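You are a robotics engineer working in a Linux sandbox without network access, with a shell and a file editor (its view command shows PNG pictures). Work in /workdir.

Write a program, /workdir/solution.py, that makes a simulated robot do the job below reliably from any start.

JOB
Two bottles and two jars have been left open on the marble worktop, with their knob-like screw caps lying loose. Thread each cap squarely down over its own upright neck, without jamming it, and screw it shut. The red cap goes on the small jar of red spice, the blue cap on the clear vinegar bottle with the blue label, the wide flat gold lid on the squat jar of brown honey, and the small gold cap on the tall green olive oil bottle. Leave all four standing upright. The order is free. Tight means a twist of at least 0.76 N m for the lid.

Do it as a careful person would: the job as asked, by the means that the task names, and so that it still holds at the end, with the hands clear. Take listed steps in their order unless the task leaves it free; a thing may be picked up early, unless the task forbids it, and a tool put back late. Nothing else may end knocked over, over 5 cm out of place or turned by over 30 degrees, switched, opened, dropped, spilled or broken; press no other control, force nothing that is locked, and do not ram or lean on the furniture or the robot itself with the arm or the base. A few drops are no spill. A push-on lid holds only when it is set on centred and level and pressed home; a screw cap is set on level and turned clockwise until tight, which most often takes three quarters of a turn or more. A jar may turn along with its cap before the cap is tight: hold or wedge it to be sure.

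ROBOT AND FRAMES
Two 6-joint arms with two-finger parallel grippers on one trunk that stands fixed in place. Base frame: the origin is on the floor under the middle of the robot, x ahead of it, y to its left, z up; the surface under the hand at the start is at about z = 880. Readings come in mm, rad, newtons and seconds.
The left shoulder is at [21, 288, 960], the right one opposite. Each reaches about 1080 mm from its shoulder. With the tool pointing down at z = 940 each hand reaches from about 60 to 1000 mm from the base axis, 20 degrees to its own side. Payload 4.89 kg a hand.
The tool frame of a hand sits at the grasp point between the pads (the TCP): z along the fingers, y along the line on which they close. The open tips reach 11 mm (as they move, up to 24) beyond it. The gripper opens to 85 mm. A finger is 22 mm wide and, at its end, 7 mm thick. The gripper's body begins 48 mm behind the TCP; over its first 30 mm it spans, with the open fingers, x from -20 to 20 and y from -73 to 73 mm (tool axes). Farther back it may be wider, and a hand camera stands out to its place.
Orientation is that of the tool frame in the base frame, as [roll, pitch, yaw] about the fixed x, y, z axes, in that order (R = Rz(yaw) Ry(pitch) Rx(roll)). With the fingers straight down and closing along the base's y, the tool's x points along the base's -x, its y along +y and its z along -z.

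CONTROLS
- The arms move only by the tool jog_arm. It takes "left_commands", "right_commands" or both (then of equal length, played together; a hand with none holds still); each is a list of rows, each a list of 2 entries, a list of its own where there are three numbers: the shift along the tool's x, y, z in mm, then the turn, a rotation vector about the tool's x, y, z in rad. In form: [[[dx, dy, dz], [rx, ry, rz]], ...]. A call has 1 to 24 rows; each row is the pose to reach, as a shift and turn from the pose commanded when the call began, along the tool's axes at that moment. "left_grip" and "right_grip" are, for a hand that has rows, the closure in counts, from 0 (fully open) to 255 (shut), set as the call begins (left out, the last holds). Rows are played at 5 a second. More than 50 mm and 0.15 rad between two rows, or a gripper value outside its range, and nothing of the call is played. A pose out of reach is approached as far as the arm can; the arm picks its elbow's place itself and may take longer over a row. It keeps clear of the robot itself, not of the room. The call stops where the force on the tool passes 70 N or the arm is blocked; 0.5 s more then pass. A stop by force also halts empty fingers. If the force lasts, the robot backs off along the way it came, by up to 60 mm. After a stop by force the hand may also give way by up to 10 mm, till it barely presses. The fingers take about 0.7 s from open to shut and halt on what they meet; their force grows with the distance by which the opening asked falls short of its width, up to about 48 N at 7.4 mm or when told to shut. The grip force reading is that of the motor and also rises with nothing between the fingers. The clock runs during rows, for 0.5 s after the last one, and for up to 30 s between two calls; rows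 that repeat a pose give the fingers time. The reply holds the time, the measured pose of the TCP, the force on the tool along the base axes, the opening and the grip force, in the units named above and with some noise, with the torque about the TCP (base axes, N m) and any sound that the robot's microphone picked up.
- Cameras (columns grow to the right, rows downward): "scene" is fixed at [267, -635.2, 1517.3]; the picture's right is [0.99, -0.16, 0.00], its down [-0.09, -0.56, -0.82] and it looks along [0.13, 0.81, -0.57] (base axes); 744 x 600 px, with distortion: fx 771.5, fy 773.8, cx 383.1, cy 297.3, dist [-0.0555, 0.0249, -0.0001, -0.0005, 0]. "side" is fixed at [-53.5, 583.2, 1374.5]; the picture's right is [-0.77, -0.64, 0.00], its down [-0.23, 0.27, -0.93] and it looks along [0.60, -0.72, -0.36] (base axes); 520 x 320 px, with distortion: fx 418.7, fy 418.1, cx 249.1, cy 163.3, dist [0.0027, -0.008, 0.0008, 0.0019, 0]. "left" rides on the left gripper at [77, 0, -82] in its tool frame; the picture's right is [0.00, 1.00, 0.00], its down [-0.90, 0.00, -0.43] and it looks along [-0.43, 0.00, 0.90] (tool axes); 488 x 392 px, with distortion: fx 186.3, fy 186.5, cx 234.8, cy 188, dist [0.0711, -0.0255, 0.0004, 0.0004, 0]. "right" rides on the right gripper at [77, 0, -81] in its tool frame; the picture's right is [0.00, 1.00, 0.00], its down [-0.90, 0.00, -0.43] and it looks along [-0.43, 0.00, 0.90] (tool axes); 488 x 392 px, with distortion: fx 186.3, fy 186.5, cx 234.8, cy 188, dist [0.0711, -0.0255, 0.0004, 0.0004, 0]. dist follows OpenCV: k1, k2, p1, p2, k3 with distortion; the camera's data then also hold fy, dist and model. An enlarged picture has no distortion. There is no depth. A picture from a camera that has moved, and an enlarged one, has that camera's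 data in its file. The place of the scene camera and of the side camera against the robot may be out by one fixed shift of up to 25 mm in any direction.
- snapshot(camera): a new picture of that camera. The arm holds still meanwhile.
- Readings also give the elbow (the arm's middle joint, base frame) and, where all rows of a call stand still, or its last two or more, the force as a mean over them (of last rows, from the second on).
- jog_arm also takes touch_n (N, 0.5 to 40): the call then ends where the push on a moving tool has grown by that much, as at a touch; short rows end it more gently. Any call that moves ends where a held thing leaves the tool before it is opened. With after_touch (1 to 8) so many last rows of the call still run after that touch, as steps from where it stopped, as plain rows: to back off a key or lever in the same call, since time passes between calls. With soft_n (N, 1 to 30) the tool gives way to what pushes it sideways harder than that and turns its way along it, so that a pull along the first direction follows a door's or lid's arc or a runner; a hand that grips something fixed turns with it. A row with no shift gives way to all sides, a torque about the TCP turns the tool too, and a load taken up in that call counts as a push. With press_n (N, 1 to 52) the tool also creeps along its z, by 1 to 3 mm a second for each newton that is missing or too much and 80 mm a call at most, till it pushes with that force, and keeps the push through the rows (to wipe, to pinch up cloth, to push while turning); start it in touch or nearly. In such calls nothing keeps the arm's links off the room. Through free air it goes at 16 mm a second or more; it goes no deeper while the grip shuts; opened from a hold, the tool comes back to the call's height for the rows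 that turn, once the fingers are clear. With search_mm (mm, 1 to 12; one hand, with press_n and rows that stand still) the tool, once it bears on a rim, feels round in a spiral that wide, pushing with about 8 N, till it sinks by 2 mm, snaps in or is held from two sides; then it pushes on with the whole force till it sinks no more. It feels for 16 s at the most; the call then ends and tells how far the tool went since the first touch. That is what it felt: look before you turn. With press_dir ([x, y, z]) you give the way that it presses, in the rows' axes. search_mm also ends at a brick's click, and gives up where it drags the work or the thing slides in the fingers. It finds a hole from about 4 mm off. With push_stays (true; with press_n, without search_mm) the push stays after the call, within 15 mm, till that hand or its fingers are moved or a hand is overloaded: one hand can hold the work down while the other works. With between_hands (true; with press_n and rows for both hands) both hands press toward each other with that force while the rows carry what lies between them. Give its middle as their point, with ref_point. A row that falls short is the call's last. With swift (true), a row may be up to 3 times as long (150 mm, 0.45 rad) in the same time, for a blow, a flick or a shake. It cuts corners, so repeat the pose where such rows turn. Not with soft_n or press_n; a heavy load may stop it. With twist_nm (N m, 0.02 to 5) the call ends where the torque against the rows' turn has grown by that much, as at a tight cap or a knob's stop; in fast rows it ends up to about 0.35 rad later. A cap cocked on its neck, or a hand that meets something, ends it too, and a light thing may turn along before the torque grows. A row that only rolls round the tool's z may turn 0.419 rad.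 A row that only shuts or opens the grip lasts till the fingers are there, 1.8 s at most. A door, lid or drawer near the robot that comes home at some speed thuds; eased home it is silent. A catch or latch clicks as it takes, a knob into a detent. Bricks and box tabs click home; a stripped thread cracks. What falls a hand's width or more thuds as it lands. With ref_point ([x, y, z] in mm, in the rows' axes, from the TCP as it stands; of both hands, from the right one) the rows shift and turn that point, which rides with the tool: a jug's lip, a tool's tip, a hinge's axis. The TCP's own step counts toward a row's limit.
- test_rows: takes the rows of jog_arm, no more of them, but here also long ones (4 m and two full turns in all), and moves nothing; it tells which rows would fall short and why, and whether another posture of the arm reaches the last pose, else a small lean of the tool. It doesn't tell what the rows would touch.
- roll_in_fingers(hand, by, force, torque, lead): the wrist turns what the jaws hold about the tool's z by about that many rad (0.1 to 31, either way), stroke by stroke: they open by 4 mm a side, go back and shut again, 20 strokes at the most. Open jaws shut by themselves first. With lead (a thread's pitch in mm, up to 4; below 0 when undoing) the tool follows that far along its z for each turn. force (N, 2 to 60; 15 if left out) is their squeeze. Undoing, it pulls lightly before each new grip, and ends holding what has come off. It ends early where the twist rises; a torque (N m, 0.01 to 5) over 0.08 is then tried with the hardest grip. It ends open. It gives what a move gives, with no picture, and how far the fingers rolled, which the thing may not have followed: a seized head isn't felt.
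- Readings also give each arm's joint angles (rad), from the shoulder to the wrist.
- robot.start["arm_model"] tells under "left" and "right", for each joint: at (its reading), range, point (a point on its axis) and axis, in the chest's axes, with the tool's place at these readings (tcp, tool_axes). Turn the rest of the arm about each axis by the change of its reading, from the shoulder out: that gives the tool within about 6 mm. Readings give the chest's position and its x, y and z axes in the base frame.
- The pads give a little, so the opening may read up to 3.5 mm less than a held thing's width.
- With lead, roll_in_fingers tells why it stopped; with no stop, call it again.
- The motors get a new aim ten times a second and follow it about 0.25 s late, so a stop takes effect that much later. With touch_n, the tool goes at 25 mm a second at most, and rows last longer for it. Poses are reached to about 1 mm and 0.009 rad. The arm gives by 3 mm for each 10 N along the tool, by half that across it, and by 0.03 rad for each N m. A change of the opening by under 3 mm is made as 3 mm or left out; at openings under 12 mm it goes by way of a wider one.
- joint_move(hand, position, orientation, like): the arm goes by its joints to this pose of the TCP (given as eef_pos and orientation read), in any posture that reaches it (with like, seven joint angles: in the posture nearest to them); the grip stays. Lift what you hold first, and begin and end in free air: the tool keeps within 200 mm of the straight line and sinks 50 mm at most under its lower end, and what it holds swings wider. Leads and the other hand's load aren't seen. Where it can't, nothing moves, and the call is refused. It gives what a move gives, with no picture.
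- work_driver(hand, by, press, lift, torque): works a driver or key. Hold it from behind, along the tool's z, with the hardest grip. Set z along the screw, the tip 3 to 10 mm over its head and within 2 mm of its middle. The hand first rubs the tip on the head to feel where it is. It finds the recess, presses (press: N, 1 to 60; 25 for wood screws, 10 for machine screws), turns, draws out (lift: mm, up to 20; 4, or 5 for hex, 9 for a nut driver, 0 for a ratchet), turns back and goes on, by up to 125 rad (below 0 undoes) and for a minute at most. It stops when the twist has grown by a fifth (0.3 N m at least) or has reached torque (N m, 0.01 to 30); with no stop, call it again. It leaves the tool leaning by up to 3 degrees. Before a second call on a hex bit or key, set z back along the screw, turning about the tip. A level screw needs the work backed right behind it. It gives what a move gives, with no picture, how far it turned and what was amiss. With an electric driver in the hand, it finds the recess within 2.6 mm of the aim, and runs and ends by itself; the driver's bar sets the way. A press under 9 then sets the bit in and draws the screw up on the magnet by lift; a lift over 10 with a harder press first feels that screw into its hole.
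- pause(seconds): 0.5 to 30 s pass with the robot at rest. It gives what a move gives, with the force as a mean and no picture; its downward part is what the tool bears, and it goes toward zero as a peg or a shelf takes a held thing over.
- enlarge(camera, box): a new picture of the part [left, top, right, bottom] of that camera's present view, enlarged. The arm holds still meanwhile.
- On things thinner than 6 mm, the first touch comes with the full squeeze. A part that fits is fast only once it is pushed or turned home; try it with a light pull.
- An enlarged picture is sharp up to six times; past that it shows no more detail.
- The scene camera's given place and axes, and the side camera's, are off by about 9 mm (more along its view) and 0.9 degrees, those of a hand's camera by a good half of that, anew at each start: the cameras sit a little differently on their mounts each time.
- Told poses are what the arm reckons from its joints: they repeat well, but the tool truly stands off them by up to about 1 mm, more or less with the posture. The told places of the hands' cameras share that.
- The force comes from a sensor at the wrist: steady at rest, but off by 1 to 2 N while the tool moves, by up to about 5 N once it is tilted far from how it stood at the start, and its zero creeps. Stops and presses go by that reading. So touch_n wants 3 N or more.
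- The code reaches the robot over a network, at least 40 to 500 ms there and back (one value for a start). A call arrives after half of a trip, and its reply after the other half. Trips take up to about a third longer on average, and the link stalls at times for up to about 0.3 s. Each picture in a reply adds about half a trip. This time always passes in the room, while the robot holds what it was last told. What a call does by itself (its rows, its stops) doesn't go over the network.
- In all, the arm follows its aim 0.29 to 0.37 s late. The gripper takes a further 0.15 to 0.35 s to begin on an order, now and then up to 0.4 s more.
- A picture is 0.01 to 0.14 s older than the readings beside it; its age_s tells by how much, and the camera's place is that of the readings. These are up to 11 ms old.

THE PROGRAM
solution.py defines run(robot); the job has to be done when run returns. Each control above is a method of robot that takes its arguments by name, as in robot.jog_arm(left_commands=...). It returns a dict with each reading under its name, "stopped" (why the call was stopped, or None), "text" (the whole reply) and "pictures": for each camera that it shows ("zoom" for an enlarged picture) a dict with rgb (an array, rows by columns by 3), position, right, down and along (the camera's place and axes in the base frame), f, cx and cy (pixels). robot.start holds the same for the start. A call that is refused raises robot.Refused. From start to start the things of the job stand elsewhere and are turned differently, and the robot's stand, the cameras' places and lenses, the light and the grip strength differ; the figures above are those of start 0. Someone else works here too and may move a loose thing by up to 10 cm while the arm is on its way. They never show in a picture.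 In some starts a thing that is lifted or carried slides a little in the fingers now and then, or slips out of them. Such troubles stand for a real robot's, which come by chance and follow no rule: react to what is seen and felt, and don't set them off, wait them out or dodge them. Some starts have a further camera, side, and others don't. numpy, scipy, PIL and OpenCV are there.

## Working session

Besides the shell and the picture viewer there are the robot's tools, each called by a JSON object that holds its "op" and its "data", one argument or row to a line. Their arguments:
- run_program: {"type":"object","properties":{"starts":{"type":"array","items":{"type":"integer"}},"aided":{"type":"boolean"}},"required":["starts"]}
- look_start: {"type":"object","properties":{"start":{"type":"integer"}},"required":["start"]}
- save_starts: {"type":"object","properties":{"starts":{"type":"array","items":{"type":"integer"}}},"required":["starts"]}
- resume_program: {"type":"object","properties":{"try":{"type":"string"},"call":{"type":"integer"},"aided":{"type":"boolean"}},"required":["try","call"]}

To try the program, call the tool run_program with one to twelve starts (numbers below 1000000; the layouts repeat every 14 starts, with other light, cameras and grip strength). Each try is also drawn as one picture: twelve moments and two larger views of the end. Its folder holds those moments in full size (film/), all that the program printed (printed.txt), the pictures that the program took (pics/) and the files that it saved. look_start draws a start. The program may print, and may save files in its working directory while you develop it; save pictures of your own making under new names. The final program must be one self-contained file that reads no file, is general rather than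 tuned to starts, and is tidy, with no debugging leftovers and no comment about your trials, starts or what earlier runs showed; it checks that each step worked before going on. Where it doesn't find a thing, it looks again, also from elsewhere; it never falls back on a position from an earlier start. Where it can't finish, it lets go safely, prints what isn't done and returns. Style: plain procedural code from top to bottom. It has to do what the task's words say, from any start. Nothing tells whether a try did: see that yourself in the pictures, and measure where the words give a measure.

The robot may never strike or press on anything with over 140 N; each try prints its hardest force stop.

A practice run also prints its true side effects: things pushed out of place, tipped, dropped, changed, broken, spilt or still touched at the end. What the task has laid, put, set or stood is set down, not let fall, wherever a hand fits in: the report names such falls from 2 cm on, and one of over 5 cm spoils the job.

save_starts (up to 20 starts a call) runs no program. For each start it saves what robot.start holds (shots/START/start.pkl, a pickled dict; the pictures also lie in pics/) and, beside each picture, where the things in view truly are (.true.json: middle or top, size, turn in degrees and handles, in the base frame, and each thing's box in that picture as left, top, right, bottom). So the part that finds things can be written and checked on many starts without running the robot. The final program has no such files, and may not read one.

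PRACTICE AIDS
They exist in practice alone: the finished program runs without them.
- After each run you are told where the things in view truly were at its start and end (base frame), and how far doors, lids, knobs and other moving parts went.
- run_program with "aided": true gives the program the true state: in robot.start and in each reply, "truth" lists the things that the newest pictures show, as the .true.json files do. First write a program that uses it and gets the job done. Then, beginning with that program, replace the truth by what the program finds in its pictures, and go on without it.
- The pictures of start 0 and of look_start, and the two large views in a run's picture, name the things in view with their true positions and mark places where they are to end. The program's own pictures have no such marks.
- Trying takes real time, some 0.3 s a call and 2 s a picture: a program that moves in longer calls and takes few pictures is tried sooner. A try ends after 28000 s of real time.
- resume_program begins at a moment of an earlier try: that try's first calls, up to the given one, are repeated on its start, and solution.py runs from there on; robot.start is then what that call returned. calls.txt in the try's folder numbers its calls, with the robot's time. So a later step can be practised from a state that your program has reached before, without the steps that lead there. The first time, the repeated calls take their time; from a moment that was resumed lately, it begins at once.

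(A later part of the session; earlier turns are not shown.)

```bash
cd /workdir/dev; cat src/c_move.py src/d_see.py
```

```text
# ---------------------------------------------------------------- moving

def pose_of(state, hand):
    now = state['now']
    return np.array(now[hand + '_eef_pos'], float), turn('xyz', now[hand + '_orientation'])


def joints_of(state, hand):
    return np.delete(np.array(state['now'][hand + '_joint angles'], float), 2)


def opening_of(state, hand):
    return float(np.clip(state['now'][hand + '_finger_gap'], 0, 85))


def twist_of(state, hand):
    return state['now'][hand + '_wrist_torque'][2]


def standing_balls(state, hand):
    return arm_balls(hand, joints_of(state, hand), opening_of(state, hand))


def room_for(state, hand, q, but=(), gap=None):
    """For each row of joint angles, the distance to the things and to the other arm, now and when it holds."""
    balls = arm_balls(hand, q, opening_of(state, hand) if gap is None else gap)
    others = [standing_balls(state, OTHER[hand])]
    if state['hold'] and state['hold']['capper'] == hand:
        others.append(arm_balls(OTHER[hand], state['hold']['way'][0], opening_of(state, OTHER[hand])))
    return np.min([gap_to_posts(balls, posts_around(state, but))] + [gap_to_arm(balls, other) for other in others], 0)


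def row_to(start, place, axes):
    return [(start[1].T @ (place - start[0])).tolist(), Rotation.from_matrix(start[1].T @ axes).as_rotvec().tolist()]


def play(state, paths, **options):
    """Run each hand through its list of poses. Returns why the robot stopped early, or None."""
    count = max(len(poses) for poses in paths.values())
    paths = {hand: poses + poses[-1:] * (count - len(poses)) for hand, poses in paths.items()}
    for first in range(0, count, 21):
        rows = {hand + '_commands': [row_to(state['aim'][hand], *pose) for pose in poses[first:first + 21]]
                for hand, poses in paths.items()}
        state['now'] = now = state['robot'].jog_arm(**rows, **options)
        short = 'out of reach' in now['text']
        for hand, poses in paths.items():
            state['aim'][hand] = poses[first:first + 21][-1]
            if now['stopped'] or short or 'press_n' in options:
                place, axes = pose_of(state, hand)
                load = now[hand + '_force'][2] if 'press_n' in options else 0
                state['aim'][hand] = (place - 0.3 * load * UP, axes)
        if short:
            raise RuntimeError('an arm fell short of its pose')
        if now['stopped']:
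            return now['stopped']
    return None


def line(start, end, step=45.0, swivel=0.14):
    """Poses along a straight line, no more than a step or a swivel apart."""
    spin = Rotation.from_matrix(start[1].T @ end[1]).as_rotvec()
    count = int(max(np.linalg.norm(end[0] - start[0]) / step, np.linalg.norm(spin) / swivel)) + 1
    return [(start[0] + (end[0] - start[0]) * t, start[1] @ Rotation.from_rotvec(spin * t).as_matrix())
            for t in np.arange(1, count + 1) / count]


def glide(state, hand, place, axes, step=45.0, **options):
    """Move straight to a pose. Only with touch_n may the move be stopped; then it tells so."""
    poses = line(state['aim'][hand], (place, axes), step)
    stopped = play(state, {hand: poses + poses[-1:]}, **options)
    if stopped and 'touch_n' not in options:
        raise RuntimeError(f'the {hand} hand was stopped on its way')
    return stopped


def settle(state, hand, place, axes):
    """Take out what is left between the measured pose and the wanted one."""
    for _ in range(3):
        measured = pose_of(state, hand)
        shift, spin = row_to(measured, place, axes)
        if np.linalg.norm(shift) < 0.6 and np.linalg.norm(spin[:2]) < 0.007:
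            break
        state['aim'][hand] = measured
        glide(state, hand, place, axes)
    state['aim'][hand] = (place, axes)


def counts(gap):
    return int(np.clip(255 * (1 - gap / 85), 0, 255))


def grip(state, hand, gap):
    play(state, {hand: [state['aim'][hand]]}, **{hand + '_grip': counts(gap)})
    return opening_of(state, hand)


def crossing(hand, start, end, step=45):
    """Poses along a straight line, with the hand rolled the way round that the last joint allows."""
    ends = np.vstack([inverse(hand, *start), inverse(hand, *end)])
    if np.isnan(ends).any():
        raise RuntimeError(f'the {hand} hand cannot reach its pose')
    turns = Rotation.from_matrix(forward(hand, np.linspace(*ends, 21))[1])
    spin = 20 * (turns[:-1].inv() * turns[1:]).magnitude().max()
    count = int(max(np.linalg.norm(end[0] - start[0]) / step, spin / 0.135)) + 2
    axes = forward(hand, np.linspace(*ends, count))[1]
    return list(zip(np.linspace(start[0], end[0], count)[1:], axes[1:]))


def travel(state, hand, place, axes, but=(), gap=None):
    """Take a hand that points down to a pose: up as far as needed, across, and down."""
    start = state['aim'][hand]
    ends = np.vstack([inverse(hand, *start), inverse(hand, place, axes)])
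    near = np.linalg.norm(place[:2] - start[0][:2]) < 15 and abs(ends[1, 5] - ends[0, 5]) < 0.2
    margin = min(room_for(state, hand, ends, but).min() - 3, 25) if near else 25
    step = 20 if hand in state['carried'] else 45
    for height in state['table'] + np.arange(0 if near else 100, 460, 20):
        over_start, over_end = [(np.append(p[:2], max(p[2], height)), a) for p, a in (start, (place, axes))]
        if np.isnan(inverse(hand, *over_start)).any() or np.isnan(inverse(hand, *over_end)).any():
            break
        across = crossing(hand, over_start, over_end, step)
        dense = [pose for a, b in zip([over_start] + across, across) for pose in line(a, b, 15, 0.1)]
        if room_for(state, hand, inverse(hand, *map(np.array, zip(*dense))), but).min() >= margin:
            up = line(start, over_start, step) + [over_start] if height > start[0][2] else []
            down = [over_end] + line(over_end, (place, axes), 0.8 * step) if height > place[2] else []
            options = {} if gap is None else {hand + '_grip': counts(gap)}
            if play(state, {hand: up + across + down + [(place, axes)] * 2}, **options):
                raise RuntimeError(f'the {hand} hand was stopped on its way')
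            return
    raise RuntimeError(f'there is no clear way for the {hand} hand')


def swing_route(state, hand, start, goal, other):
    """Joint waypoints that keep an arm high over the worktop and clear of the things and the other arm, if any."""
    posts = posts_around(state)
    margin = min(25, gap_to_posts(arm_balls(hand, [start, goal], 85), posts).min() - 2)

    def clear(a, b, spacing=0.04):
        if a[4] * b[4] < 0 and abs(b[4] - a[4]) < 0.7 * np.abs(b - a).max():
            return False
        balls = arm_balls(hand, np.linspace(a, b, 2 + int(np.abs(b - a).max() / spacing)), 85)
        return (gap_to_level(balls, 230, state['table'] + 170).min() > 0 and gap_to_posts(balls, posts).min() > margin
                and gap_to_own_arm(balls).min() > 5 and gap_to_arm(balls, other).min() > 30)

    if clear(start, goal):
        return [start, goal]
    random = np.random.default_rng(state['round'])
    for spread in np.linspace(0.15, 1.2, 1500 if clear(start, start) and clear(goal, goal) else 0):
        shares = np.sort(random.uniform(0.1, 0.9, (random.integers(1, 3), 1)), 0)
        vias = start + shares * (goal - start) + spread * random.normal(size=(len(shares), 6)) * [.6, .6, .6, 1, 1, 1]
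        route = [start, *vias, goal]
        if np.all((vias > JOINT_LOW) & (vias < JOINT_HIGH)) and np.abs(vias[:, 4]).min() > 0.3:
            if all(clear(a, b, spacing) for spacing in (0.4, 0.04) for a, b in zip(route, route[1:])):
                return route
    return []


def legs_of(route):
    """Waypoints close together along a route; a wrist that bends over does so in one short leg."""
    waypoints = []
    for a, b in zip(route, route[1:]):
        cuts = [0, 1]
        if a[4] * b[4] < 0:
            cuts = sorted(cuts + [(bend - a[4]) / (b[4] - a[4]) for bend in (-0.29, 0.29)])
        for low, high in zip(cuts, cuts[1:]):
            shares = np.linspace(low, high, 2 + int(np.abs(b - a).max() * (high - low) / 0.7))[1:]
            waypoints += [a + (b - a) * share for share in shares]
    return [q for q in waypoints if abs(q[4]) > 0.28]


def swing(state, hand, goal):
    """Move an arm by its joints to any posture high over the worktop."""
    start, other = joints_of(state, hand), standing_balls(state, OTHER[hand])
    route = swing_route(state, hand, start, goal, other) or swing_route(state, hand, goal, start, other)[::-1]
    if not route:
        raise RuntimeError(f'there is no clear way for the {hand} arm')
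    for q in legs_of(route):
        places, axes = forward(hand, q)[:2]
        state['now'] = state['robot'].joint_move(
            hand=hand, position=places[0].tolist(), like=np.insert(q, 2, 0).tolist(),
            orientation=Rotation.from_matrix(axes[0]).as_euler('xyz').tolist())
        state['aim'][hand] = (places[0], axes[0])
        if state['now']['stopped'] or np.abs(joints_of(state, hand) - q).max() > 0.3:
            state['aim'][hand] = pose_of(state, hand)
            raise RuntimeError(f'the {hand} arm was stopped on its way')


def points_down(state, hand):
    return joints_of(state, hand)[4] > 0 and pose_of(state, hand)[1][2, 2] < -0.65


def rest(state, hand, posture=ASIDE):
    """Take an arm out of the way, high on its own side."""
    places, axes = forward(hand, posture)[:2]
    if not points_down(state, hand):
        swing(state, hand, posture)
    elif np.abs(joints_of(state, hand) - posture).max() > 0.03:
        travel(state, hand, places[0], axes[0])


# ---------------------------------------------------------------- seeing

def picture(state, hand, zoom, middle):
    """An enlarged picture round a direction (tool axes), with the camera's place as seen from the TCP."""
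    whole = state['robot'].start['pictures'][hand]
    height, width = whole['rgb'].shape[:2]
    ray = np.asarray(middle, float) @ CAMERA_AXES
    half = np.array([width, height]) / (2 * zoom)
    centre = np.clip(whole['f'] * ray[:2] / ray[2] + [whole['cx'], whole['cy']], half, [width, height] - half)
    box = np.concatenate([centre - half, centre + half])
    view = dict(state['robot'].enlarge(camera=hand, box=box.tolist())['pictures']['zoom'])
    view['axes'] = Rotation.from_matrix(np.column_stack([view['right'], view['down'], view['along']])).as_matrix()
    view['position'] = pose_of(state, hand)[0] + view['axes'] @ CAMERA_AXES.T @ CAMERA_PLACE
    view['hand'] = hand
    return view


def mounted(view, mount):
    """The camera's true place and axes, given how it sits on its mount (shift and turn)."""
    return view['position'] + view['axes'] @ mount[:3], view['axes'] @ Rotation.from_rotvec(mount[3:6]).as_matrix()


def project(view, mount, points):
    centre, axes = mounted(view, mount)
    local = (points - centre) @ axes
    return view['f'] * local[..., :2] / np.maximum(local[..., 2:], 1e-3) + [view['cx'], view['cy']]


def unproject(view, mount, pixels, z):
    centre, axes = mounted(view, mount)
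    rays = (pixels - [view['cx'], view['cy']]) / view['f'] @ axes[:, :2].T + axes[:, 2]
    return centre + rays * (z - centre[2]) / rays[..., 2:]


def seen_from_above(view, mount, image, xs, ys, z):
    """An image of this view laid onto the level z; nan outside the picture and where the fingers may be."""
    image = image.astype(np.float32)
    image[max(int(view['cy'] + 0.12 * view['f']), 0):] = np.nan
    points = np.stack(np.broadcast_arrays(xs[:, None], ys[None, :], z), -1)
    pixels = np.clip(project(view, mount, points), -9, 9999).astype(np.float32)
    return cv2.remap(image, pixels, None, cv2.INTER_LINEAR, borderValue=(np.nan,) * 4)


def matches(a, b, reach, half=14):
    """Rows (i, j in a, i, j in b) of patches of grain that two maps share."""
    found = []
    margin = half + reach
    for i, j in itertools.product(*(range(margin, n - margin, 16) for n in a.shape)):
        window = np.s_[i - half:i + half + 1, j - half:j + half + 1]
        if not (np.isfinite(a[i, j] + b[i, j]) and 0.004 < a[window].std() < 0.1 and np.isfinite(b[window]).all()):
            continue
        around = np.nan_to_num(b[i - margin:i + margin + 1, j - margin:j + margin + 1])
        score = cv2.matchTemplate(around, a[window], cv2.TM_CCOEFF_NORMED)
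        u, v = np.unravel_index(score.argmax(), score.shape)
        if score[u, v] > 0.65 and 0 < u < 2 * reach and 0 < v < 2 * reach:
            s = score[u - 1:u + 2, v - 1:v + 2]
            mixed = (s[0, 2] + s[2, 0] - s[2, 2] - s[0, 0]) / 4
            bend = [[2 * s[1, 1] - s[2, 1] - s[0, 1], mixed], [mixed, 2 * s[1, 1] - s[1, 2] - s[1, 0]]]
            if np.linalg.eigvalsh(bend)[0] > 0.02:
                du, dv = np.linalg.solve(bend, [(s[2, 1] - s[0, 1]) / 2, (s[1, 2] - s[1, 0]) / 2])
                found.append([i, j, i + u + du - reach, j + v + dv - reach])
    return np.reshape(found, (-1, 4))


def fit_mount(views):
    """The camera's shift and turn on its mount, and the worktop's rise, that make the marble's grain agree."""
    cell = 1.5
    xs, ys = np.arange(180, 850, cell), np.arange(-700, 700, cell)
    spread = np.array([6, 6, 6, 0.01, 0.01, 0.01, 3])
    mount = np.zeros(7)
    for reach, scales in ((30, (4, 1)), (5, (0.7,))):
        z = WORKTOP + mount[6]
        grains = []
        for view in views:
            flat = seen_from_above(view, mount, np.log(view['rgb'].mean(2) + 10), xs, ys, z)
            grains.append(cv2.GaussianBlur(flat, (5, 5), 0.8) - cv2.GaussianBlur(flat, (17, 17), 4))
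        pairs = []
        for i, j in itertools.combinations(range(len(views)), 2):
            found = matches(grains[i], grains[j], reach) * cell + [xs[0], ys[0]] * 2
            pairs.append([(views[k], project(views[k], mount, np.insert(ends, 2, z, axis=1)))
                          for k, ends in ((i, found[:, :2]), (j, found[:, 2:]))])

        def misfit(guess):
            ends = [[unproject(view, guess, pixels, WORKTOP + guess[6]) for view, pixels in pair] for pair in pairs]
            return np.concatenate([(a - b)[:, :2].ravel() for a, b in ends] + [guess / spread])

        for scale in scales:
            fit = least_squares(misfit, mount, loss='cauchy', f_scale=scale, x_scale=spread)
            mount = fit.x
    return mount if np.sum(np.abs(fit.fun) < 1) > 200 else None


def ramp(x, zero, one):
    return np.clip((x - zero) / (one - zero), 0, 1)


def white_of(views):
    """The colour of the marble's brighter half, which stands for white."""
    pixels = np.concatenate([view['rgb'][::4, ::4].reshape(-1, 3) for view in views]).astype(float)
    return np.median(pixels[pixels.sum(1) >= np.median(pixels.sum(1))], 0)


def colour_map(view, colour):
    """How much each pixel looks like this colour, from 0 to 1."""
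    balanced = cv2.GaussianBlur(view['rgb'], (3, 3), 0.7) / white_of([view])
    h, s, v = cv2.split(cv2.cvtColor(balanced.astype(np.float32), cv2.COLOR_RGB2HSV))
    middle, half, soft = {'red': (2, 14, 5), 'gold': (49, 10, 5), 'blue': (222, 16, 10), 'green': (105, 35, 12),
                          'brown': (5, 25, 20)}[colour]
    hue = ramp(np.abs((h - middle + 180) % 360 - 180), half + soft, half)
    if colour == 'red':
        return hue * ramp(s, 0.3, 0.5) * ramp(v, 0.45, 0.65)
    if colour == 'green':
        return hue * ramp(s, 0.08, 0.22) * ramp(v, 0.05, 0.15)
    if colour == 'brown':
        return (0.3 + 0.7 * hue * ramp(s, 0.08, 0.25)) * ramp(v, 0.5, 0.3)
    return hue * (ramp(s, 0.25, 0.45) if colour == 'gold' else ramp(s, 0.12, 0.35)) * ramp(v, 0.2, 0.35)


def ring_kernel(inner, outer, cell):
    """Offsets from the middle as complex numbers, and which of them lie between two radii."""
    steps = np.arange(-int(outer / cell), int(outer / cell) + 1) * cell
    offsets = steps[:, None] + 1j * steps[None, :]
    return offsets, (np.abs(offsets) >= inner) & (np.abs(offsets) <= outer)


def edge_field(view, mount, xs, ys, z):
    """Edges on the level z as complex numbers: twice the angle of their normal, and a strength up to 1."""
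    flat = cv2.GaussianBlur(seen_from_above(view, mount, np.log(view['rgb'] + 25.0), xs, ys, z), (5, 5), 1.1)
    along_x, along_y = np.nan_to_num(np.gradient(flat, axis=(0, 1)))
    field = ((along_x + 1j * along_y) ** 2).sum(2)
    return field / (np.abs(field) + 0.02 ** 2), np.isfinite(flat[..., 0])


def ring_search(state, views, xy, z, rings, reach, cell):
    """The place within reach of xy round which edges on the level z run in rings, and how well (up to 1)."""
    offsets, inside = ring_kernel(*rings, cell)
    rim = len(offsets) // 2
    span = np.arange(-rim - int(reach / cell), rim + int(reach / cell) + 1) * cell
    fields, seen = zip(*(edge_field(view, state['mount'][view['hand']], xy[0] + span, xy[1] + span, z)
                         for view in views))
    field = np.sum(fields, 0)
    support = np.maximum(fftconvolve(np.sum(seen, 0), inside, 'valid'), inside.sum() * min(len(views), 2))
    score = fftconvolve(field, inside * np.exp(-2j * np.angle(offsets)), 'valid').real / support
    u, v = np.unravel_index(score.argmax(), score.shape)
    centre = complex(span[u + rim], span[v + rim])

    strong = np.abs(field) > 0.4
    points = (span[:, None] + 1j * span[None, :])[strong]
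    normals = np.exp(0.5j * np.angle(field[strong]))
    across = np.column_stack([-normals.imag, normals.real])
    for tolerance in (3, 2, 1.5, 1, 1, 1):
        arms = points - centre
        miss = (arms * normals.conj()).imag
        weight = (np.abs(arms) > rings[0]) * (np.abs(arms) < rings[1]) * np.abs(field[strong]) ** 2
        weight = weight / (1 + (miss / tolerance) ** 2) ** 2
        centre += complex(*np.linalg.solve(across.T @ (across * weight[:, None]) + np.eye(2),
                                           across.T @ (weight * miss)))
    return xy + [centre.real, centre.imag], score[u, v]


def looks_of(state, name):
    """What shows of a thing from above: its top's height, its ring radii, its colour and coloured patches."""
    thing = THINGS[name]
    if name in VESSELS and name not in state['capped']:
        return thing['height'] - 4, thing['rings'], thing['colour'], thing['patches']
    cap = CAPS[thing.get('cap', name)]
    top = thing['height'] + (3 if name in VESSELS else -3)
    return top, cap['rings'], cap['colour'], [(top, 0.45 * cap['width'], 0.7)]


def colour_score(state, views, name, xs, ys):
    """For a grid of places, how well all views agree that the thing's colour is there."""
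    _, rings, colour, patches = looks_of(state, name)
    cell = xs[1] - xs[0]
    total, count = np.zeros((2, len(xs), len(ys)))
    for view in views:
        mask = cv2.GaussianBlur(colour_map(view, colour), (0, 0), view['f'] / 300)
        for height, radius, share in patches:
            flat = seen_from_above(view, state['mount'][view['hand']], mask, xs, ys, state['table'] + height)
            disc = ring_kernel(0, radius, cell)[1]
            seen = cv2.filter2D(np.isfinite(flat).astype(np.float32), -1, disc / disc.sum()) > 0.9
            found = np.minimum(cv2.filter2D(np.nan_to_num(flat), -1, disc / disc.sum()) / share, 1)
            if name in CAPS:
                border = ring_kernel(rings[1] + 2, rings[1] + 10, cell)[1]
                found *= ramp(cv2.filter2D(np.nan_to_num(flat), -1, border / border.sum()), 0.6, 0.1)
            total += seen * np.log(np.maximum(found, 0) + 0.1) / len(patches)
            count += seen / len(patches)
    return np.exp((total + 0.5 * np.log(0.1)) / (count + 0.5))


def find(state, views, name, found):
    """Where a thing stands, by its colour and its round top, apart from those found already; or None."""
    xs, ys = np.arange(200, 720, 4.0), np.arange(-620, 560, 4.0)
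    score = colour_score(state, views, name, xs, ys)
    for other, xy in found.items():
        apart = (THINGS[name]['width'] + THINGS[other]['width']) / 2 - 8
        score[np.hypot(xs[:, None] - xy[0], ys - xy[1]) < apart] = 0
    top, rings = looks_of(state, name)[:2]
    candidates = []
    for _ in range(4):
        u, v = np.unravel_index(score.argmax(), score.shape)
        xy, roundness = ring_search(state, views, np.array([xs[u], ys[v]]), state['table'] + top, rings,
                                    12 if name in CAPS else 24, 0.8)
        candidates.append(((score[u, v] - 0.1) * roundness, score[u, v], roundness, xy))
        score[np.hypot(xs[:, None] - xs[u], ys - ys[v]) < 30] = 0
    _, colourful, roundness, xy = max(candidates, key=lambda candidate: candidate[0])
    return xy if colourful > 0.3 and roundness > 0.12 else None


def find_all(state, views):
    """The places of the vessels and of the caps that lie loose, and the names of those that don't show."""
    elsewhere = [VESSELS[name]['cap'] for name in state['capped']] + list(state['carried'].values())
    found, missing = {}, []
    for name in THINGS:
        if name not in elsewhere:
            xy = find(state, views, name, found)
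            if xy is None:
                missing.append(name)
            else:
                found[name] = xy
    return found, missing


def squareness(state, view, xy):
    """The direction that the faces of the square bottle point in, from the edges of its shoulder."""
    offsets, inside = ring_kernel(26, 40, 0.5)
    span = offsets[:, 0].real
    field = edge_field(view, state['mount'][view['hand']], xy[0] + span, xy[1] + span, state['table'] + 200)[0]
    return np.angle(np.sum(field[inside] ** 2)) / 4
```

```bash
cd /workdir/dev; cat src/e_plan.py src/f_look.py
```

```text
# ---------------------------------------------------------------- planning

def rolled(hand, place):
    """Joint angles and tool axes for all rolls of a hand that points down, in clockwise order."""
    q = np.vstack([inverse(hand, place, DOWN), inverse(hand, place, turn('z', 1.0) @ DOWN)])
    q = np.tile(q[np.argmax(np.isfinite(q[:, 0]))], (ROLLS, 1))
    q[:, 5] = -SIDE[hand] * ROLL_STEP * (np.arange(ROLLS) - (ROLLS - 1) / 2)
    return q, forward(hand, q)[1]


def column(state, place):
    """Places from this one straight up to over the tallest bottle."""
    return place + np.arange(0, max(state['table'] + 340 - place[2], 1), 25)[:, None] * UP


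def room_by_roll(state, hand, place, gap, but):
    """Tool axes for all rolls at a place, and the room that the hand has there and on its way down."""
    axes = rolled(hand, place)[1]
    posts = posts_around(state, but)
    return axes, np.array([gap_to_posts(arm_balls(hand, inverse(hand, column(state, place), a), gap), posts).min()
                           for a in axes])


def plan_look(state, hand, name, roll):
    """The lowest pose, with the last joint near roll, that has the camera straight over a thing and room round it."""
    top = state['table'] + looks_of(state, name)[0]
    camera = CAMERA_PLACE + CAMERA_AXES @ state['mount'][hand][:3]
    now = state['aim'][hand][1]
    rolls = [turn('z', a + np.arctan2(-now[1, 0], -now[0, 0])) @ DOWN for a in np.radians(np.arange(0, 360, 15))]
    options = []
    for distance, axes in itertools.product(range(165, 440, 30), rolls):
        place = np.append(state['place'][name], top + distance) - axes @ camera
        q = inverse(hand, place, axes)[0]
        if np.isfinite(q).all():
            options.append((distance + 25 * abs(q[5] - roll), place, axes))
    for _, place, axes in sorted(options, key=lambda option: option[0]):
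        if room_for(state, hand, inverse(hand, column(state, place), axes)).min() > 25:
            return place, axes
    raise RuntimeError(f'there is no room to look at the {name}')


def cap_grip(state, cap, xy, bottom):
    """The TCP for fingers round a cap whose lower edge is that high over the worktop."""
    return np.append(xy, state['table'] + bottom + 3 + tip_reach(CAPS[cap]['width']))


def plan_pick(state, hand, cap, xy):
    """The pose in which the open fingers have most room round a cap that lies at xy, and that room."""
    place = cap_grip(state, cap, xy, 0)
    axes, room = room_by_roll(state, hand, place, CAPS[cap]['width'] + 16, [cap])
    detour = np.nan_to_num(np.abs(rolled(hand, place)[0][:, 5] - joints_of(state, hand)[5]))
    best = np.argmax(np.minimum(room, 30) - detour)
    return place, axes[best], room[best]


def plan_spot(state, hand, cap):
    """The pose in which to set a cap down with room round it, as near as may be to where it lay."""
    for shift in sorted(itertools.product(range(-60, 61, 20), range(-200, 201, 20)), key=np.linalg.norm):
        xy = state['home'][cap] + shift
        if state['front'] - 5 < xy[0] < state['front'] + 90:
            place, axes, room = plan_pick(state, hand, cap, xy)
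            if room > 18:
                return place, axes
    raise RuntimeError(f'there is no free spot for the {cap}')


def longest_run(good):
    """The indices of the longest run of true values."""
    edges = np.flatnonzero(np.diff(np.concatenate([[0], good, [0]]))).reshape(-1, 2)
    return np.arange(*max(edges, key=lambda run: run[1] - run[0], default=(0, 0)))


def holding_axes(heading, tilt, camera_up):
    z = np.array([np.cos(heading) * np.cos(tilt), np.sin(heading) * np.cos(tilt), -np.sin(tilt)])
    y = camera_up * np.array([np.sin(heading), -np.cos(heading), 0])
    return np.column_stack([np.cross(y, z), y, z])


def holding_places(state, name, axes, height):
    """The holding hand's TCP round a vessel, drawn back from it, and high over that."""
    width = VESSELS[name]['width']
    closed = np.append(state['place'][name], state['table'] + height) - (tip_reach(width) - 11) * axes[:, 2]
    back = closed - (width / 2 + 45) * axes[:, 2] * [1, 1, 0] / np.hypot(*axes[:2, 2])
    lowest = min(height - 60, height + 100 * axes[2, 0])
    return closed, back, back + (215 - lowest) * UP


def side_holds(state, name, holder, gap):
    """The easiest ways for a hand to take a vessel from the side: (ease, tool axes, height, joint angles)."""
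    vessel = VESSELS[name]
    posts, own = posts_around(state, [name, vessel['cap']]), posts_of(state, [name])
    headings = np.radians(np.arange(-80, 81, 10))
    if name == 'oil bottle':
        headings = [a for a in state['faces'] + np.arange(-2, 3) * np.pi / 2 if abs(a) < 1.75]
    holds = []
    for heading, tilt, camera_up, height, flip in itertools.product(
            headings, np.radians([4, 8, 13, 20, 30]), (1, -1), vessel['grips'], (-1, 1)):
        axes = holding_axes(heading, tilt, camera_up)
        closed, back, high = holding_places(state, name, axes, height)
        q = inverse(holder, np.vstack([np.linspace(closed, back, 5), np.linspace(back, high, 8)]), axes, flip)
        if np.isnan(q).any() or np.abs(np.diff(q, axis=0)).max() > 0.5 or np.abs(np.abs(q[:, 4]) - 1.5).max() > 1.1:
            continue
        centres, radii = balls = arm_balls(holder, q, gap)
        room = min(gap_to_posts(balls, posts).min(), 2 * gap_to_level(balls, 230, state['table']).min(),
                   gap_to_level(balls, state['place'][name][0] + 70, state['table'] + 175).min() + 20,
                   gap_to_level((centres[-1], radii), 230, state['table'] + 175) + 7,
                   gap_to_posts((centres[:, FINGER_BALLS:], radii[FINGER_BALLS:]), own).min() + 10)
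        if room > 8 and gap_to_own_arm(balls).min() > 10:
            failures = sum(np.abs(q[0] - failed).max() < 0.3 for failed in state['failed'][holder])
            ease = min(room, 20) - 3 * abs(heading) - 5 * tilt + 6 * abs(np.sin(q[0, 4])) - 20 * failures
            holds.append((ease, axes, height, q))
    return sorted(holds, key=lambda hold: -hold[0])[:150]


def plans_for(state, name, capper):
    """Ways for one hand to turn a vessel's cap while the other holds the vessel, each with a score."""
    vessel, holder = VESSELS[name], OTHER[capper]
    cap = vessel['cap']
    pick_room = 20 if name in state['capped'] else min(plan_pick(state, capper, cap, state['place'][cap])[2], 20)
    place = cap_grip(state, cap, state['place'][name], vessel['height'] - CAPS[cap]['depth'])
    capper_room = room_by_roll(state, capper, place, CAPS[cap]['width'] + 12, [name, cap])[1]
    if pick_room < 5 or capper_room.max() < 12:
        return []
    capper_balls = [arm_balls(capper, rolled(capper, place + rise * UP)[0], CAPS[cap]['width'] + 12)
                    for rise in (0, 20, 45)]
    waiting = [arm_balls(capper, posture, 85) for posture in RESTS]
    gap = min(85, vessel['width'] + 24)
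    plans = []
    for ease, axes, height, q in side_holds(state, name, holder, gap):
        holder_balls = arm_balls(holder, q[0], vessel['width'])
        between = np.min([gap_to_arm(balls, holder_balls) for balls in capper_balls], 0)
        run = longest_run((capper_room > 12) & (between > 8))
        if len(run) < 8:
            continue
        rolls = run[max(len(run) - STROKE, 0) // 2:][:STROKE]
        passing = np.minimum([gap_to_arm(arm_balls(holder, q, gap), balls).min() for balls in waiting], 120)
        if passing.max() > 40:
            score = ease + pick_room + 0.5 * len(rolls) + min(between[rolls].min(), 20) + 0.1 * passing.max()
            plans.append(dict(score=score, name=name, cap=cap, capper=capper, holder=holder, gap=gap, axes=axes,
                              height=height, way=q, rolls=rolls, wait=RESTS[passing.argmax()]))
    return plans


def plan_closing(state, name):
    """The best plan for a vessel in which the holder has a way past the waiting capper; None if there is none."""
    plans = [plan for capper in HANDS for plan in plans_for(state, name, capper)]
    for plan in sorted(plans, key=lambda plan: -plan['score']):
        if swing_route(state, plan['holder'], ASIDE, plan['way'][-1], arm_balls(plan['capper'], plan['wait'], 85)):
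            return plan
    return None


def neck_grip(state, name, xy):
    """The TCP for fingers round a vessel's top, and their opening on the way there."""
    vessel = VESSELS[name]
    return cap_grip(state, vessel['cap'], xy, vessel['height'] - 16), CAPS[vessel['cap']]['width'] + 14


def plan_shift(state, crowded):
    """The vessel, hand, tool axes and new place, near where it was found, that give a crowded thing most room."""
    def crowding(places):
        return sum(max(0, 180 - np.linalg.norm(places[name] - places[crowded])) ** 2 * vessel['height']
                   for name, vessel in VESSELS.items() if name != crowded)

    options = []
    for name, angle in itertools.product(VESSELS, np.radians(np.arange(110, 251, 20))):
        spot = state['home'][name] + 42 * np.array([np.cos(angle), np.sin(angle)])
        way = np.insert(np.linspace(state['place'][name], spot, 8), 2, state['table'], axis=1)[:, None]
        room = gap_to_posts((way, VESSELS[name]['outline'][0][0]), posts_around(state, [name]))
        gain = crowding(state['place']) - crowding({**state['place'], name: spot})
        if gain > 0 and room.min() > min(15, room[0] - 1) and spot[0] > state['front']:
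            options.append((gain, name, spot))
    for (_, name, spot), hand in itertools.product(sorted(options, key=lambda option: -option[0]), HANDS):
        place, gap = neck_grip(state, name, state['place'][name])
        axes, room = room_by_roll(state, hand, place, gap, [name])
        there = neck_grip(state, name, spot)[0]
        room = np.minimum(room, [room_for(state, hand, inverse(hand, column(state, there), a), [name], gap).min()
                                 for a in axes])
        if room.max() > 12:
            return name, hand, axes[room.argmax()], spot
    raise RuntimeError(f'no room can be made round the {crowded}')


# ---------------------------------------------------------------- looking round

def look_with_both(state, poses, zoom, middle):
    """Take both hands, high over everything, to their poses, and a picture from each."""
    paths = {hand: crossing(hand, state['aim'][hand], poses[hand]) + [poses[hand]] * 2 for hand in HANDS}
    if play(state, paths, **{hand + '_grip': 0 for hand in HANDS if hand not in state['carried']}):
        raise RuntimeError('a hand was stopped on its way')
    return [picture(state, hand, zoom, middle) for hand in HANDS]


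def calibrate(state):
    """Find how the hands' cameras sit on their mounts, from views of the marble at several rolls and leans."""
    views = []
    for shift in (0, 50):
        for x, y, roll, lean in ((330, 230, 0, -0.35), (570, 230, 0, 0.44), (430, 360, 0, 0), (430, 220, 1.5, 0),
                                 (430, 220, 0, 0), (430, 220, -1.5, 0), (430, 220, -2.7, 0)):
            poses = {hand: (np.array([x, SIDE[hand] * (y + shift), WORKTOP + 395]),
                            turn('z', SIDE[hand] * roll) @ turn('y', lean) @ DOWN) for hand in HANDS}
            views += look_with_both(state, poses, 2, (-0.185, 0, 1))
        mounts = {hand: fit_mount([view for view in views if view['hand'] == hand]) for hand in HANDS}
        if all(mount is not None for mount in mounts.values()):
            state['mount'] = mounts
            state['table'] = WORKTOP + np.mean([mount[6] for mount in mounts.values()])
            return
    raise RuntimeError('the cameras could not be calibrated')


def survey(state):
    """Find the vessels and the loose caps, looking again from elsewhere if need be. Returns what doesn't show."""
    views = []
    for x, shift in ((480, 0), (390, 60), (540, -50)):
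        for y in (320, 180, 40):
            poses = {hand: (np.array([x, y + shift - 450 * (hand == 'right'), state['table'] + 410]), DOWN)
                     for hand in HANDS}
            views += look_with_both(state, poses, 1.4, (-0.1, 0, 1))
        found, missing = find_all(state, views)
        if not missing:
            break
    for name in VESSELS:
        if name in missing or VESSELS[name]['cap'] in missing:
            # The cap may have come off this neck, or fallen onto it.
            capped = state['capped'] ^ {name}
            found_so, missing_so = find_all({**state, 'capped': capped}, views)
            if len(missing_so) < len(missing):
                found, missing, state['capped'] = found_so, missing_so, capped
    state['tight'] &= state['capped']
    for name, xy in found.items():
        if name not in state['place'] or np.linalg.norm(xy - state['place'][name]) > 15:
            state['home'][name] = xy
    state['place'] = {name: xy for name, xy in state['place'].items() if name in VESSELS} | found
    if found:
        state.setdefault('front', min(xy[0] for xy in found.values()))
    return missing


def sight(state, hand, name, roll=None):
    """Look straight down on a thing and note just where it is; fail if it has been moved."""
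    thought = state['place'][name]
    top, rings = looks_of(state, name)[:2]
    for _ in range(3):
        place, axes = plan_look(state, hand, name, joints_of(state, hand)[5] if roll is None else roll)
        travel(state, hand, place, axes)
        settle(state, hand, place, axes)
        view = picture(state, hand, 3 if rings[1] > 25 else 4, UP)
        xy, roundness = ring_search(state, [view], state['place'][name], state['table'] + top, rings, 12, 0.25)
        if roundness < 0.18 or np.linalg.norm(xy - thought) > 8:
            break
        off_centre = np.linalg.norm(xy - state['place'][name])
        state['place'][name] = xy
        if off_centre < 4:
            if name == 'oil bottle':
                state['faces'] = squareness(state, view, xy)
            return
    raise RuntimeError(f'the {name} is no longer where it was seen')


def trim_mount(state, hand, name):
    """Take out what is left of a camera's sideways error, from looks at one neck under three rolls."""
    rows, seen = [], []
    for roll in (-2.1, 0, 2.1):
        sight(state, hand, name, roll)
        rows.append(np.hstack([np.eye(2), state['aim'][hand][1][:2, :2]]))
        seen.append(state['place'][name])
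    fit, misfit = np.linalg.lstsq(np.vstack(rows), np.concatenate(seen))[:2]
    if len(misfit) == 0 or misfit[0] > 4:
        raise RuntimeError(f'the {name} did not stay in place')
    state['mount'][hand][:3] -= np.append(fit[2:], 0) @ CAMERA_AXES
    state['place'][name] = fit[:2]
    state['trimmed'].add(hand)
```

```bash
cd /workdir/dev; cat src/g_steps.py; cat mk.sh; cat dbg.py
```

```text
# ---------------------------------------------------------------- picking up and setting down

def holds(state, hand, width):
    return width - 5 < opening_of(state, hand) < width + 3


def shut_on(state, hand, name, width):
    grip(state, hand, 0)
    if not holds(state, hand, width):
        raise RuntimeError(f'the fingers missed the {name}')


def rise(state, hand, height):
    """Go straight up to a height over the worktop."""
    place, axes = state['aim'][hand]
    if place[2] < state['table'] + height:
        glide(state, hand, np.append(place[:2], state['table'] + height), axes, 25)


def come_down(state, hand, name, place, axes, gap):
    """Bring the open fingers down round a thing."""
    travel(state, hand, place + 35 * UP, axes, [name], gap)
    settle(state, hand, place + 35 * UP, axes)
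    if glide(state, hand, place, axes, 3, touch_n=5):
        raise RuntimeError(f'the fingers met something on their way down to the {name}')


def set_down(state, hand, place, axes, gap):
    """Lower what the hand holds until the worktop bears it, and let it go."""
    glide(state, hand, place - 3 * UP, axes, 1.5, touch_n=4)
    grip(state, hand, gap)
    rise(state, hand, place[2] - state['table'] + 45)


def make_room(state, crowded):
    """Move a vessel a little, by its top, so that the hands have room at a crowded thing."""
    name, hand, axes, spot = plan_shift(state, crowded)
    rest(state, OTHER[hand])
    sight(state, hand, name)
    place, gap = neck_grip(state, name, state['place'][name])
    come_down(state, hand, name, place, axes, gap)
    shut_on(state, hand, name, gap - 16)
    glide(state, hand, place + 7 * UP, axes, 2)
    glide(state, hand, np.append(spot, place[2] + 7), axes, 3, touch_n=6)
    state['place'][name] = state['aim'][hand][0][:2]
    set_down(state, hand, np.append(state['place'][name], place[2]), axes, gap)


def pick_cap(state, hand, cap):
    sight(state, hand, cap)
    place, axes, room = plan_pick(state, hand, cap, state['place'][cap])
    if room < 3:
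        raise RuntimeError(f'there is no room for the fingers at the {cap}')
    come_down(state, hand, cap, place, axes, CAPS[cap]['width'] + 16)
    shut_on(state, hand, cap, CAPS[cap]['width'])
    state['carried'][hand] = cap
    del state['place'][cap]
    rise(state, hand, 70)


def check_carried(state):
    for hand, cap in list(state['carried'].items()):
        if not holds(state, hand, CAPS[cap]['width']):
            del state['carried'][hand]
            raise RuntimeError(f'the {cap} has slipped out of the fingers')


def put_cap_down(state, hand):
    """Set the cap in a hand down on a free spot near where it lay."""
    cap = state['carried'][hand]
    place, axes = plan_spot(state, hand, cap)
    rest(state, OTHER[hand])
    travel(state, hand, place + 30 * UP, axes)
    set_down(state, hand, place, axes, CAPS[cap]['width'] + 16)
    state['place'][cap] = place[:2]
    del state['carried'][hand]


# ---------------------------------------------------------------- holding a vessel

def hold_vessel(state, plan):
    """Bring the holding hand down in front of the vessel and, after a last look, close it round the vessel."""
    name, holder, axes = plan['name'], plan['holder'], plan['axes']
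    rest(state, plan['capper'], plan['wait'])
    check_carried(state)
    state['failed'][holder].append(plan['way'][0])
    swing(state, holder, plan['way'][-1])
    grip(state, holder, plan['gap'])
    check_carried(state)
    state['hold'] = dict(plan, places=holding_places(state, name, axes, plan['height']))
    back = state['hold']['places'][1]
    glide(state, holder, back + 110 * UP, axes, 20)
    if glide(state, holder, back, axes, 5, touch_n=7):
        raise RuntimeError(f'the hand met something in front of the {name}')
    sight(state, plan['capper'], name)
    if name == 'oil bottle' and np.cos(4 * (state['faces'] - np.arctan2(axes[1, 2], axes[0, 2]))) < 0.8:
        raise RuntimeError(f'the {name} has been turned')
    closed, back, _ = state['hold']['places'] = holding_places(state, name, axes, plan['height'])
    settle(state, holder, back, axes)
    if glide(state, holder, closed, axes, 4, touch_n=6):
        raise RuntimeError(f'the fingers met something on their way to the {name}')
    settle(state, holder, closed, axes)
    grip(state, holder, VESSELS[name]['width'] + 4)
    shut_on(state, holder, name, VESSELS[name]['width'])
    state['failed'][holder].pop()


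def release_vessel(state):
    """Open the holding hand and take it back and up the way it came."""
    hold = state['hold']
    holder, axes = hold['holder'], hold['axes']
    _, back, high = hold['places']
    grip(state, holder, hold['gap'])
    glide(state, holder, np.append(back[:2], max(back[2], state['aim'][holder][0][2])), axes, 12)
    glide(state, holder, high, axes, 25)
    state['hold'] = None


def withdraw(state):
    """Take both hands out of the way, whatever they were in the middle of; a loose cap stays in its hand."""
    for hand in HANDS:
        if points_down(state, hand):
            if hand not in state['carried'] and state['now'][hand + '_gripper_force'] > 15:
                grip(state, hand, opening_of(state, hand) + 12)
            rise(state, hand, 330)
    if state['hold']:
        rest(state, state['hold']['capper'], state['hold']['wait'])
        release_vessel(state)
    for hand in sorted(HANDS, key=lambda hand: points_down(state, hand)):
        rest(state, hand)
    check_carried(state)


# ---------------------------------------------------------------- screwing a cap on

def over_neck(state, plan, bottom):
    """The TCP for fingers round a cap whose lower edge is that high over the rim, and the tool axes of a stroke."""
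    name = plan['name']
    place = cap_grip(state, plan['cap'], state['place'][name], VESSELS[name]['height'] + bottom)
    return place, rolled(plan['capper'], place)[1][plan['rolls']]


def roll_index(state, hand, stroke):
    return int(np.argmax([np.trace(axes.T @ pose_of(state, hand)[1]) for axes in stroke]))


def press(state, hand, rows, force, **options):
    """Creep down and push for the time of so many rows. Returns how high the TCP then is."""
    play(state, {hand: [state['aim'][hand]] * rows}, press_n=force, **options)
    return pose_of(state, hand)[0][2]


def sink(state, hand, lowest):
    """Creep down until the hand bears on something, or is under the lowest height. Returns how high it then is."""
    before, height = np.inf, pose_of(state, hand)[0][2]
    while lowest < height < before - 1:
        before, height = height, press(state, hand, 8, 6)
    return height


def twist(state, hand, poses, limit, **options):
    """Turn through these poses. Returns whether the twist has grown by the limit."""
    stopped = play(state, {hand: poses}, twist_nm=limit, **options)
    if stopped and 'torque grew' not in state['now']['text']:
        raise RuntimeError(f'the {hand} hand was stopped while it turned a cap')
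    return bool(stopped)


def seat_cap(state, plan):
    """Lower the cap level over the neck; where it bears on the rim, feel for the way in."""
    name, cap, hand = plan['name'], plan['cap'], plan['capper']
    sight(state, hand, name)
    rim, stroke = over_neck(state, plan, 0)
    entered = rim[2] - CAPS[cap]['depth'] / 2 + 1
    axes = stroke[len(stroke) // 2]
    travel(state, hand, rim + 38 * UP, axes, [name])
    glide(state, hand, rim + 8 * UP, axes, 10)
    settle(state, hand, rim + 8 * UP, axes)
    check_carried(state)
    height = sink(state, hand, rim[2] - 28)
    if height > entered:
        height = press(state, hand, 8, 8, search_mm=7)
    check_carried(state)
    if not rim[2] - 28 < height < entered:
        raise RuntimeError(f'the {cap} would not go over the neck')
    del state['carried'][hand]
    state['capped'].add(name)


def regrip(state, plan, place, stroke, end):
    """Open the fingers a little, roll to one end of a stroke, and shut them level on the cap."""
    hand, cap = plan['capper'], plan['cap']
    grip(state, hand, CAPS[cap]['width'] + 12)
    start = roll_index(state, hand, stroke)
    order = np.linspace(start, end, abs(end - start) + 1).round().astype(int)
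    poses = line(state['aim'][hand], (place, stroke[start])) + [(place, stroke[k]) for k in order]
    if play(state, {hand: poses + poses[-1:]}):
        raise RuntimeError(f'the {hand} hand was stopped on its way')
    settle(state, hand, place, stroke[end])
    shut_on(state, hand, cap, CAPS[cap]['width'])


def tighten(state, plan):
    """Turn slowly on. Returns whether the cap has taken its twist, or has stood firm while the grip slipped."""
    hand, cap = plan['capper'], CAPS[plan['cap']]
    idle, firm = twist_of(state, hand), 0
    for _ in range(6):
        place, axes = state['aim'][hand]
        wanting = cap['twist'] - (twist_of(state, hand) - idle)
        if wanting < 0.03 or twist(state, hand, [(place, axes @ turn('z', 0.01 * k)) for k in range(1, 16)], wanting):
            return True
        if firm or twist_of(state, hand) - idle > cap['firm']:
            firm += 1
        if firm == 3:
            break
    return firm > 0


def screw_down(state, plan):
    """Turn the cap clockwise, stroke by stroke, until the twist rises; then slowly on until it is tight."""
    cap, hand = plan['cap'], plan['capper']
    place, stroke = over_neck(state, plan, 1.5 - CAPS[cap]['depth'])
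    turned = 0
    while turned < 15:
        regrip(state, plan, place, stroke, 0)
        press(state, hand, 4, 6)
        level = np.append(place[:2], state['aim'][hand][0][2])
        snug = twist(state, hand, [(level, axes) for axes in stroke[1:]], 0.15, press_n=6)
        turned += max(roll_index(state, hand, stroke), 1) * ROLL_STEP
        if snug and turned < 2.5:
            raise RuntimeError(f'the {cap} binds too early')
        if snug:
            regrip(state, plan, place, stroke, 0)
            if tighten(state, plan):
                return
    raise RuntimeError(f'the {cap} turns without getting tight')


def top_of_cap(state, plan):
    """Feel, with shut fingers, how far the top of the cap is over the vessel's rim."""
    hand, rim = plan['capper'], VESSELS[plan['name']]['height']
    grip(state, hand, CAPS[plan['cap']]['width'] + 12)
    rise(state, hand, rim + 50)
    grip(state, hand, 0)
    on_rim = state['table'] + rim + tip_reach(0)
    top = sink(state, hand, on_rim - 4) - on_rim
    rise(state, hand, rim + 60)
    return top


def close_vessel(state, plan):
    rest(state, plan['holder'])
    pick_cap(state, plan['capper'], plan['cap'])
    hold_vessel(state, plan)
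    seat_cap(state, plan)
    screw_down(state, plan)
    if not -3 < top_of_cap(state, plan) < 8:
        raise RuntimeError(f"the {plan['cap']} does not sit squarely")
    state['tight'].add(plan['name'])


def take_cap_off(state, plan):
    """Undo a cap that did not go on well and lift it off, so that it can be set on anew."""
    name, cap, hand = plan['name'], plan['cap'], plan['capper']
    rest(state, plan['holder'])
    hold_vessel(state, plan)
    place, stroke = over_neck(state, plan, 25)
    travel(state, hand, place, stroke[-1], [name])
    top = top_of_cap(state, plan)
    if top < -3:
        state['capped'].remove(name)
        raise RuntimeError(f'there is no cap on the {name}')
    place = over_neck(state, plan, max(top - CAPS[cap]['height'], -CAPS[cap]['depth']) + 1.5)[0]
    come_down(state, hand, name, place, stroke[-1], CAPS[cap]['width'] + 12)
    for _ in range(8):
        regrip(state, plan, place, stroke, len(stroke) - 1)
        twist(state, hand, [(place, axes) for axes in stroke[-2::-1]], 1.6)
        if not glide(state, hand, place + 24 * UP, state['aim'][hand][1], 1.5, touch_n=6):
            state['capped'].remove(name)
            state['carried'][hand] = cap
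            return
    raise RuntimeError(f'the {cap} will not come off')


# ---------------------------------------------------------------- the job

def next_step(state, missing):
    """Work on the first open vessel that the hands have room for, or make room."""
    names = [name for name in VESSELS if name not in state['tight'] and VESSELS[name]['cap'] not in missing]
    if not names or any(name in VESSELS for name in missing):
        raise RuntimeError('no sight of the ' + ' or the '.join(missing))
    for hand, name in (('left', 'oil bottle'), ('right', 'vinegar bottle')):
        if hand not in state['trimmed']:
            rest(state, OTHER[hand])
            trim_mount(state, hand, name)
    for name in names:
        plan = plan_closing(state, name)
        if plan:
            return (take_cap_off if name in state['capped'] else close_vessel)(state, plan)
    make_room(state, names[0])


def one_round(state):
    """Look round and take the next step. Returns whether there is nothing more to do."""
    if state['mount']:
        withdraw(state)
    else:
        calibrate(state)
    state['missing'] = survey(state)
    if state['carried']:
        put_cap_down(state, *state['carried'])
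    elif state['round'] >= ROUNDS - 3 or (len(state['tight']) == len(VESSELS)):
        withdraw(state)
        return True
    else:
        next_step(state, state['missing'])
    return False


def run(robot):
    state = dict(robot=robot, now=robot.start, table=WORKTOP, mount=None, trimmed=set(), place={}, home={}, missing=[],
                 capped=set(), tight=set(), carried={}, hold=None, failed={hand: [] for hand in HANDS})
    state['aim'] = {hand: pose_of(state, hand) for hand in HANDS}
    for state['round'] in range(ROUNDS):
        try:
            if one_round(state):
                break
        except (RuntimeError, robot.Refused) as trouble:
            print('Trouble:', trouble)
    for name, vessel in VESSELS.items():
        done = name in state['tight'] and name not in state['missing']
        print(f"The {vessel['cap']} is {'tight' if done else 'NOT known to be tight'} on the {name}.")
#!/bin/bash
cd /workdir/dev; cat src/[a-h]_*.py dbg.py "$@" > ../solution.py; python3 -m py_compile ../solution.py && wc -l ../solution.py


import pickle, traceback, sys, re
np.set_printoptions(suppress=True, linewidth=200)
DBG_VIEWS = []
DBG_MAX_TROUBLES = 4
DBG_LOG = open('log.txt', 'w', buffering=1)
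DBG_S = {'n': 0, 'truth': {}, 'troubles': 0}
_print = print
def L(*a): _print(*a, file=DBG_LOG)
def print(*a):
    L('PRINT', *a); _print(*a)
    if str(a[0]).startswith('Trouble'):
        L('TB', ' < '.join(f'{f.name}:{f.lineno}' for f in traceback.extract_tb(sys.exc_info()[2])[::-1]))
        DBG_S['state']['robot'].snapshot(camera='scene')
        DBG_S['troubles'] += 1
        if DBG_S['troubles'] >= DBG_MAX_TROUBLES: raise ValueError('stop')
def DBG_truth(r, near=None):
    out = []
    for t in r.get('truth') or []:
        n = t['name']
        if n == 'egg': continue
        if n == 'lid': n = {32: 'blue', 39: 'red', 60: 'LID', 33: 'gold'}.get(int(round(sorted(t['size'])[1])), 'lid?' + str(t['size']))
        v = (*t.get('centre', t.get('top', [0, 0, 0])), t.get('yaw', 0), t.get('tilt', 0))
        old = DBG_S['truth'].get(n)
        if old is None or max(abs(a - b) for a, b in zip(v, old)) >= 1:
            DBG_S['truth'][n] = v
            if old is None: out.append(f'{n[:9]}=({",".join(f"{x:.0f}" for x in v)})'); continue
            d = max(abs(a - b) for a, b in zip(v[:3], old[:3]))
            out.append(f'{n[:9]}{"!" if d > 8 else ":"}({",".join(f"{x:.0f}" for x in v)})')
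    return ' '.join(out)
class DBG_Robot:
    def __init__(self, robot):
        self.r = robot; self.start = robot.start; self.Refused = robot.Refused
        L('T', DBG_truth(robot.start))
    def __getattr__(self, name):
        def call(**k):
            DBG_S['n'] += 1
            who = [f.name for f in traceback.extract_stack()[:-1] if f.filename.endswith('solution.py') and not f.name.startswith(('DBG', '<', 'run', 'one_round', 'next_step', 'play', 'wrapped', 'close_vessel'))]
            opts = {a: (round(b, 2) if isinstance(b, float) else b) for a, b in k.items() if not a.endswith('commands') and a not in ('box', 'position', 'orientation')}
            if 'like' in opts: opts['like'] = np.delete(np.round(opts['like'], 2), 2).tolist()
            try: r = getattr(self.r, name)(**k)
            except self.Refused as e:
                L('C', DBG_S['n'], '/'.join(who), name, opts, 'REFUSED', e); raise
            s = ''
            if 'left_eef_pos' in r and name in ('jog_arm', 'joint_move'):
                for h in HANDS:
                    if h + '_commands' in k or k.get('hand') == h:
                        s += f" {h[0].upper()}{r[h + '_eef_pos']} y{r[h + '_orientation'][2]:.2f} F{r[h + '_force']} T{r[h + '_wrist_torque'][2]} g{r[h + '_finger_gap']}/{r[h + '_gripper_force']:.0f}"
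                    else:
                        s += f" ({h[0]} F{np.linalg.norm(r[h + '_force']):.0f} g{r[h + '_finger_gap']:.0f})"
            txt = [l for l in r['text'].split('\n') if l.strip() and not l.startswith(('left_', 'right_', 'chest', 'clock', 'left joints', 'right joints'))]
            L('C', DBG_S['n'], r.get('clock'), '/'.join(who), opts if opts else '', s, DBG_truth(r), txt if txt and name != 'enlarge' else '')
            return r
        return call
def DBG_wrap(name, after):
    inner = globals()[name]
    def wrapped(*a, **k):
        out = inner(*a, **k); after(out, *a); return out
    globals()[name] = wrapped
def DBG_view(view, state, *a):
    DBG_S['state'] = state
    v = {k: x for k, x in view.items() if k != 'rgb'}
    v.update(png=cv2.imencode('.png', view['rgb'])[1], clock=state['now']['clock'], caller=sys._getframe(2).f_code.co_name, call=DBG_S['n'],
             place=dict(state['place']), capped=set(state['capped']), carried=dict(state['carried']), table=state['table'],
             mount={h: m.copy() for h, m in (state['mount'] or {}).items()}, truth=dict(DBG_S['truth']))
    DBG_VIEWS.append(v)
def DBG_plan(P, state, name):
    if not P: return L('PLAN', name, None)
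    z = P['axes'][:, 2]
    L('PLAN', name, f"{P['capper']}: {P['score']:.0f} az{np.degrees(np.arctan2(z[1],z[0])):.0f} t{np.degrees(np.arcsin(-z[2])):.0f} u{P['axes'][2,0]:.0f} h{P['height']} n{len(P['rolls'])} w{P['wait'][0]}", P['way'][-1].round(2))
def DBG_ring(out, state, views, xy, *a):
    if len(views) == 1: L('SIGHT', out[0].round(1), (out[0] - xy).round(1), round(out[1], 2))
    else: DBG_S.setdefault('cands', []).append(f'{out[1]:.2f}@{out[0][0]:.0f},{out[0][1]:.0f}')
DBG_wrap('picture', DBG_view)
DBG_wrap('plan_closing', DBG_plan)
DBG_wrap('ring_search', DBG_ring)
DBG_wrap('find', lambda out, state, views, name, found: L('FIND', name, None if out is None else out.round(1), *DBG_S.pop('cands', [])))
DBG_wrap('fit_mount', lambda out, views: L('MOUNT', None if out is None else out.round(4)))
DBG_wrap('plan_shift', lambda out, *a: L('SHIFT', out[0], out[1], out[3].round(1)))
DBG_wrap('top_of_cap', lambda out, *a: L('TOP', round(out, 1)))
DBG_wrap('tighten', lambda out, *a: L('TIGHTEN', out))
DBG_wrap('trim_mount', lambda out, state, hand, name: L('TRIM', hand, state['mount'][hand].round(3), state['place'][name].round(1), state.get('faces')))
DBG_run = run
def run(robot):
    try: DBG_run(DBG_Robot(robot))
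    except Exception:
        L('CRASH', traceback.format_exc()); _print(traceback.format_exc()[-300:])
    pickle.dump(DBG_VIEWS, open('views.pkl', 'wb'))
```

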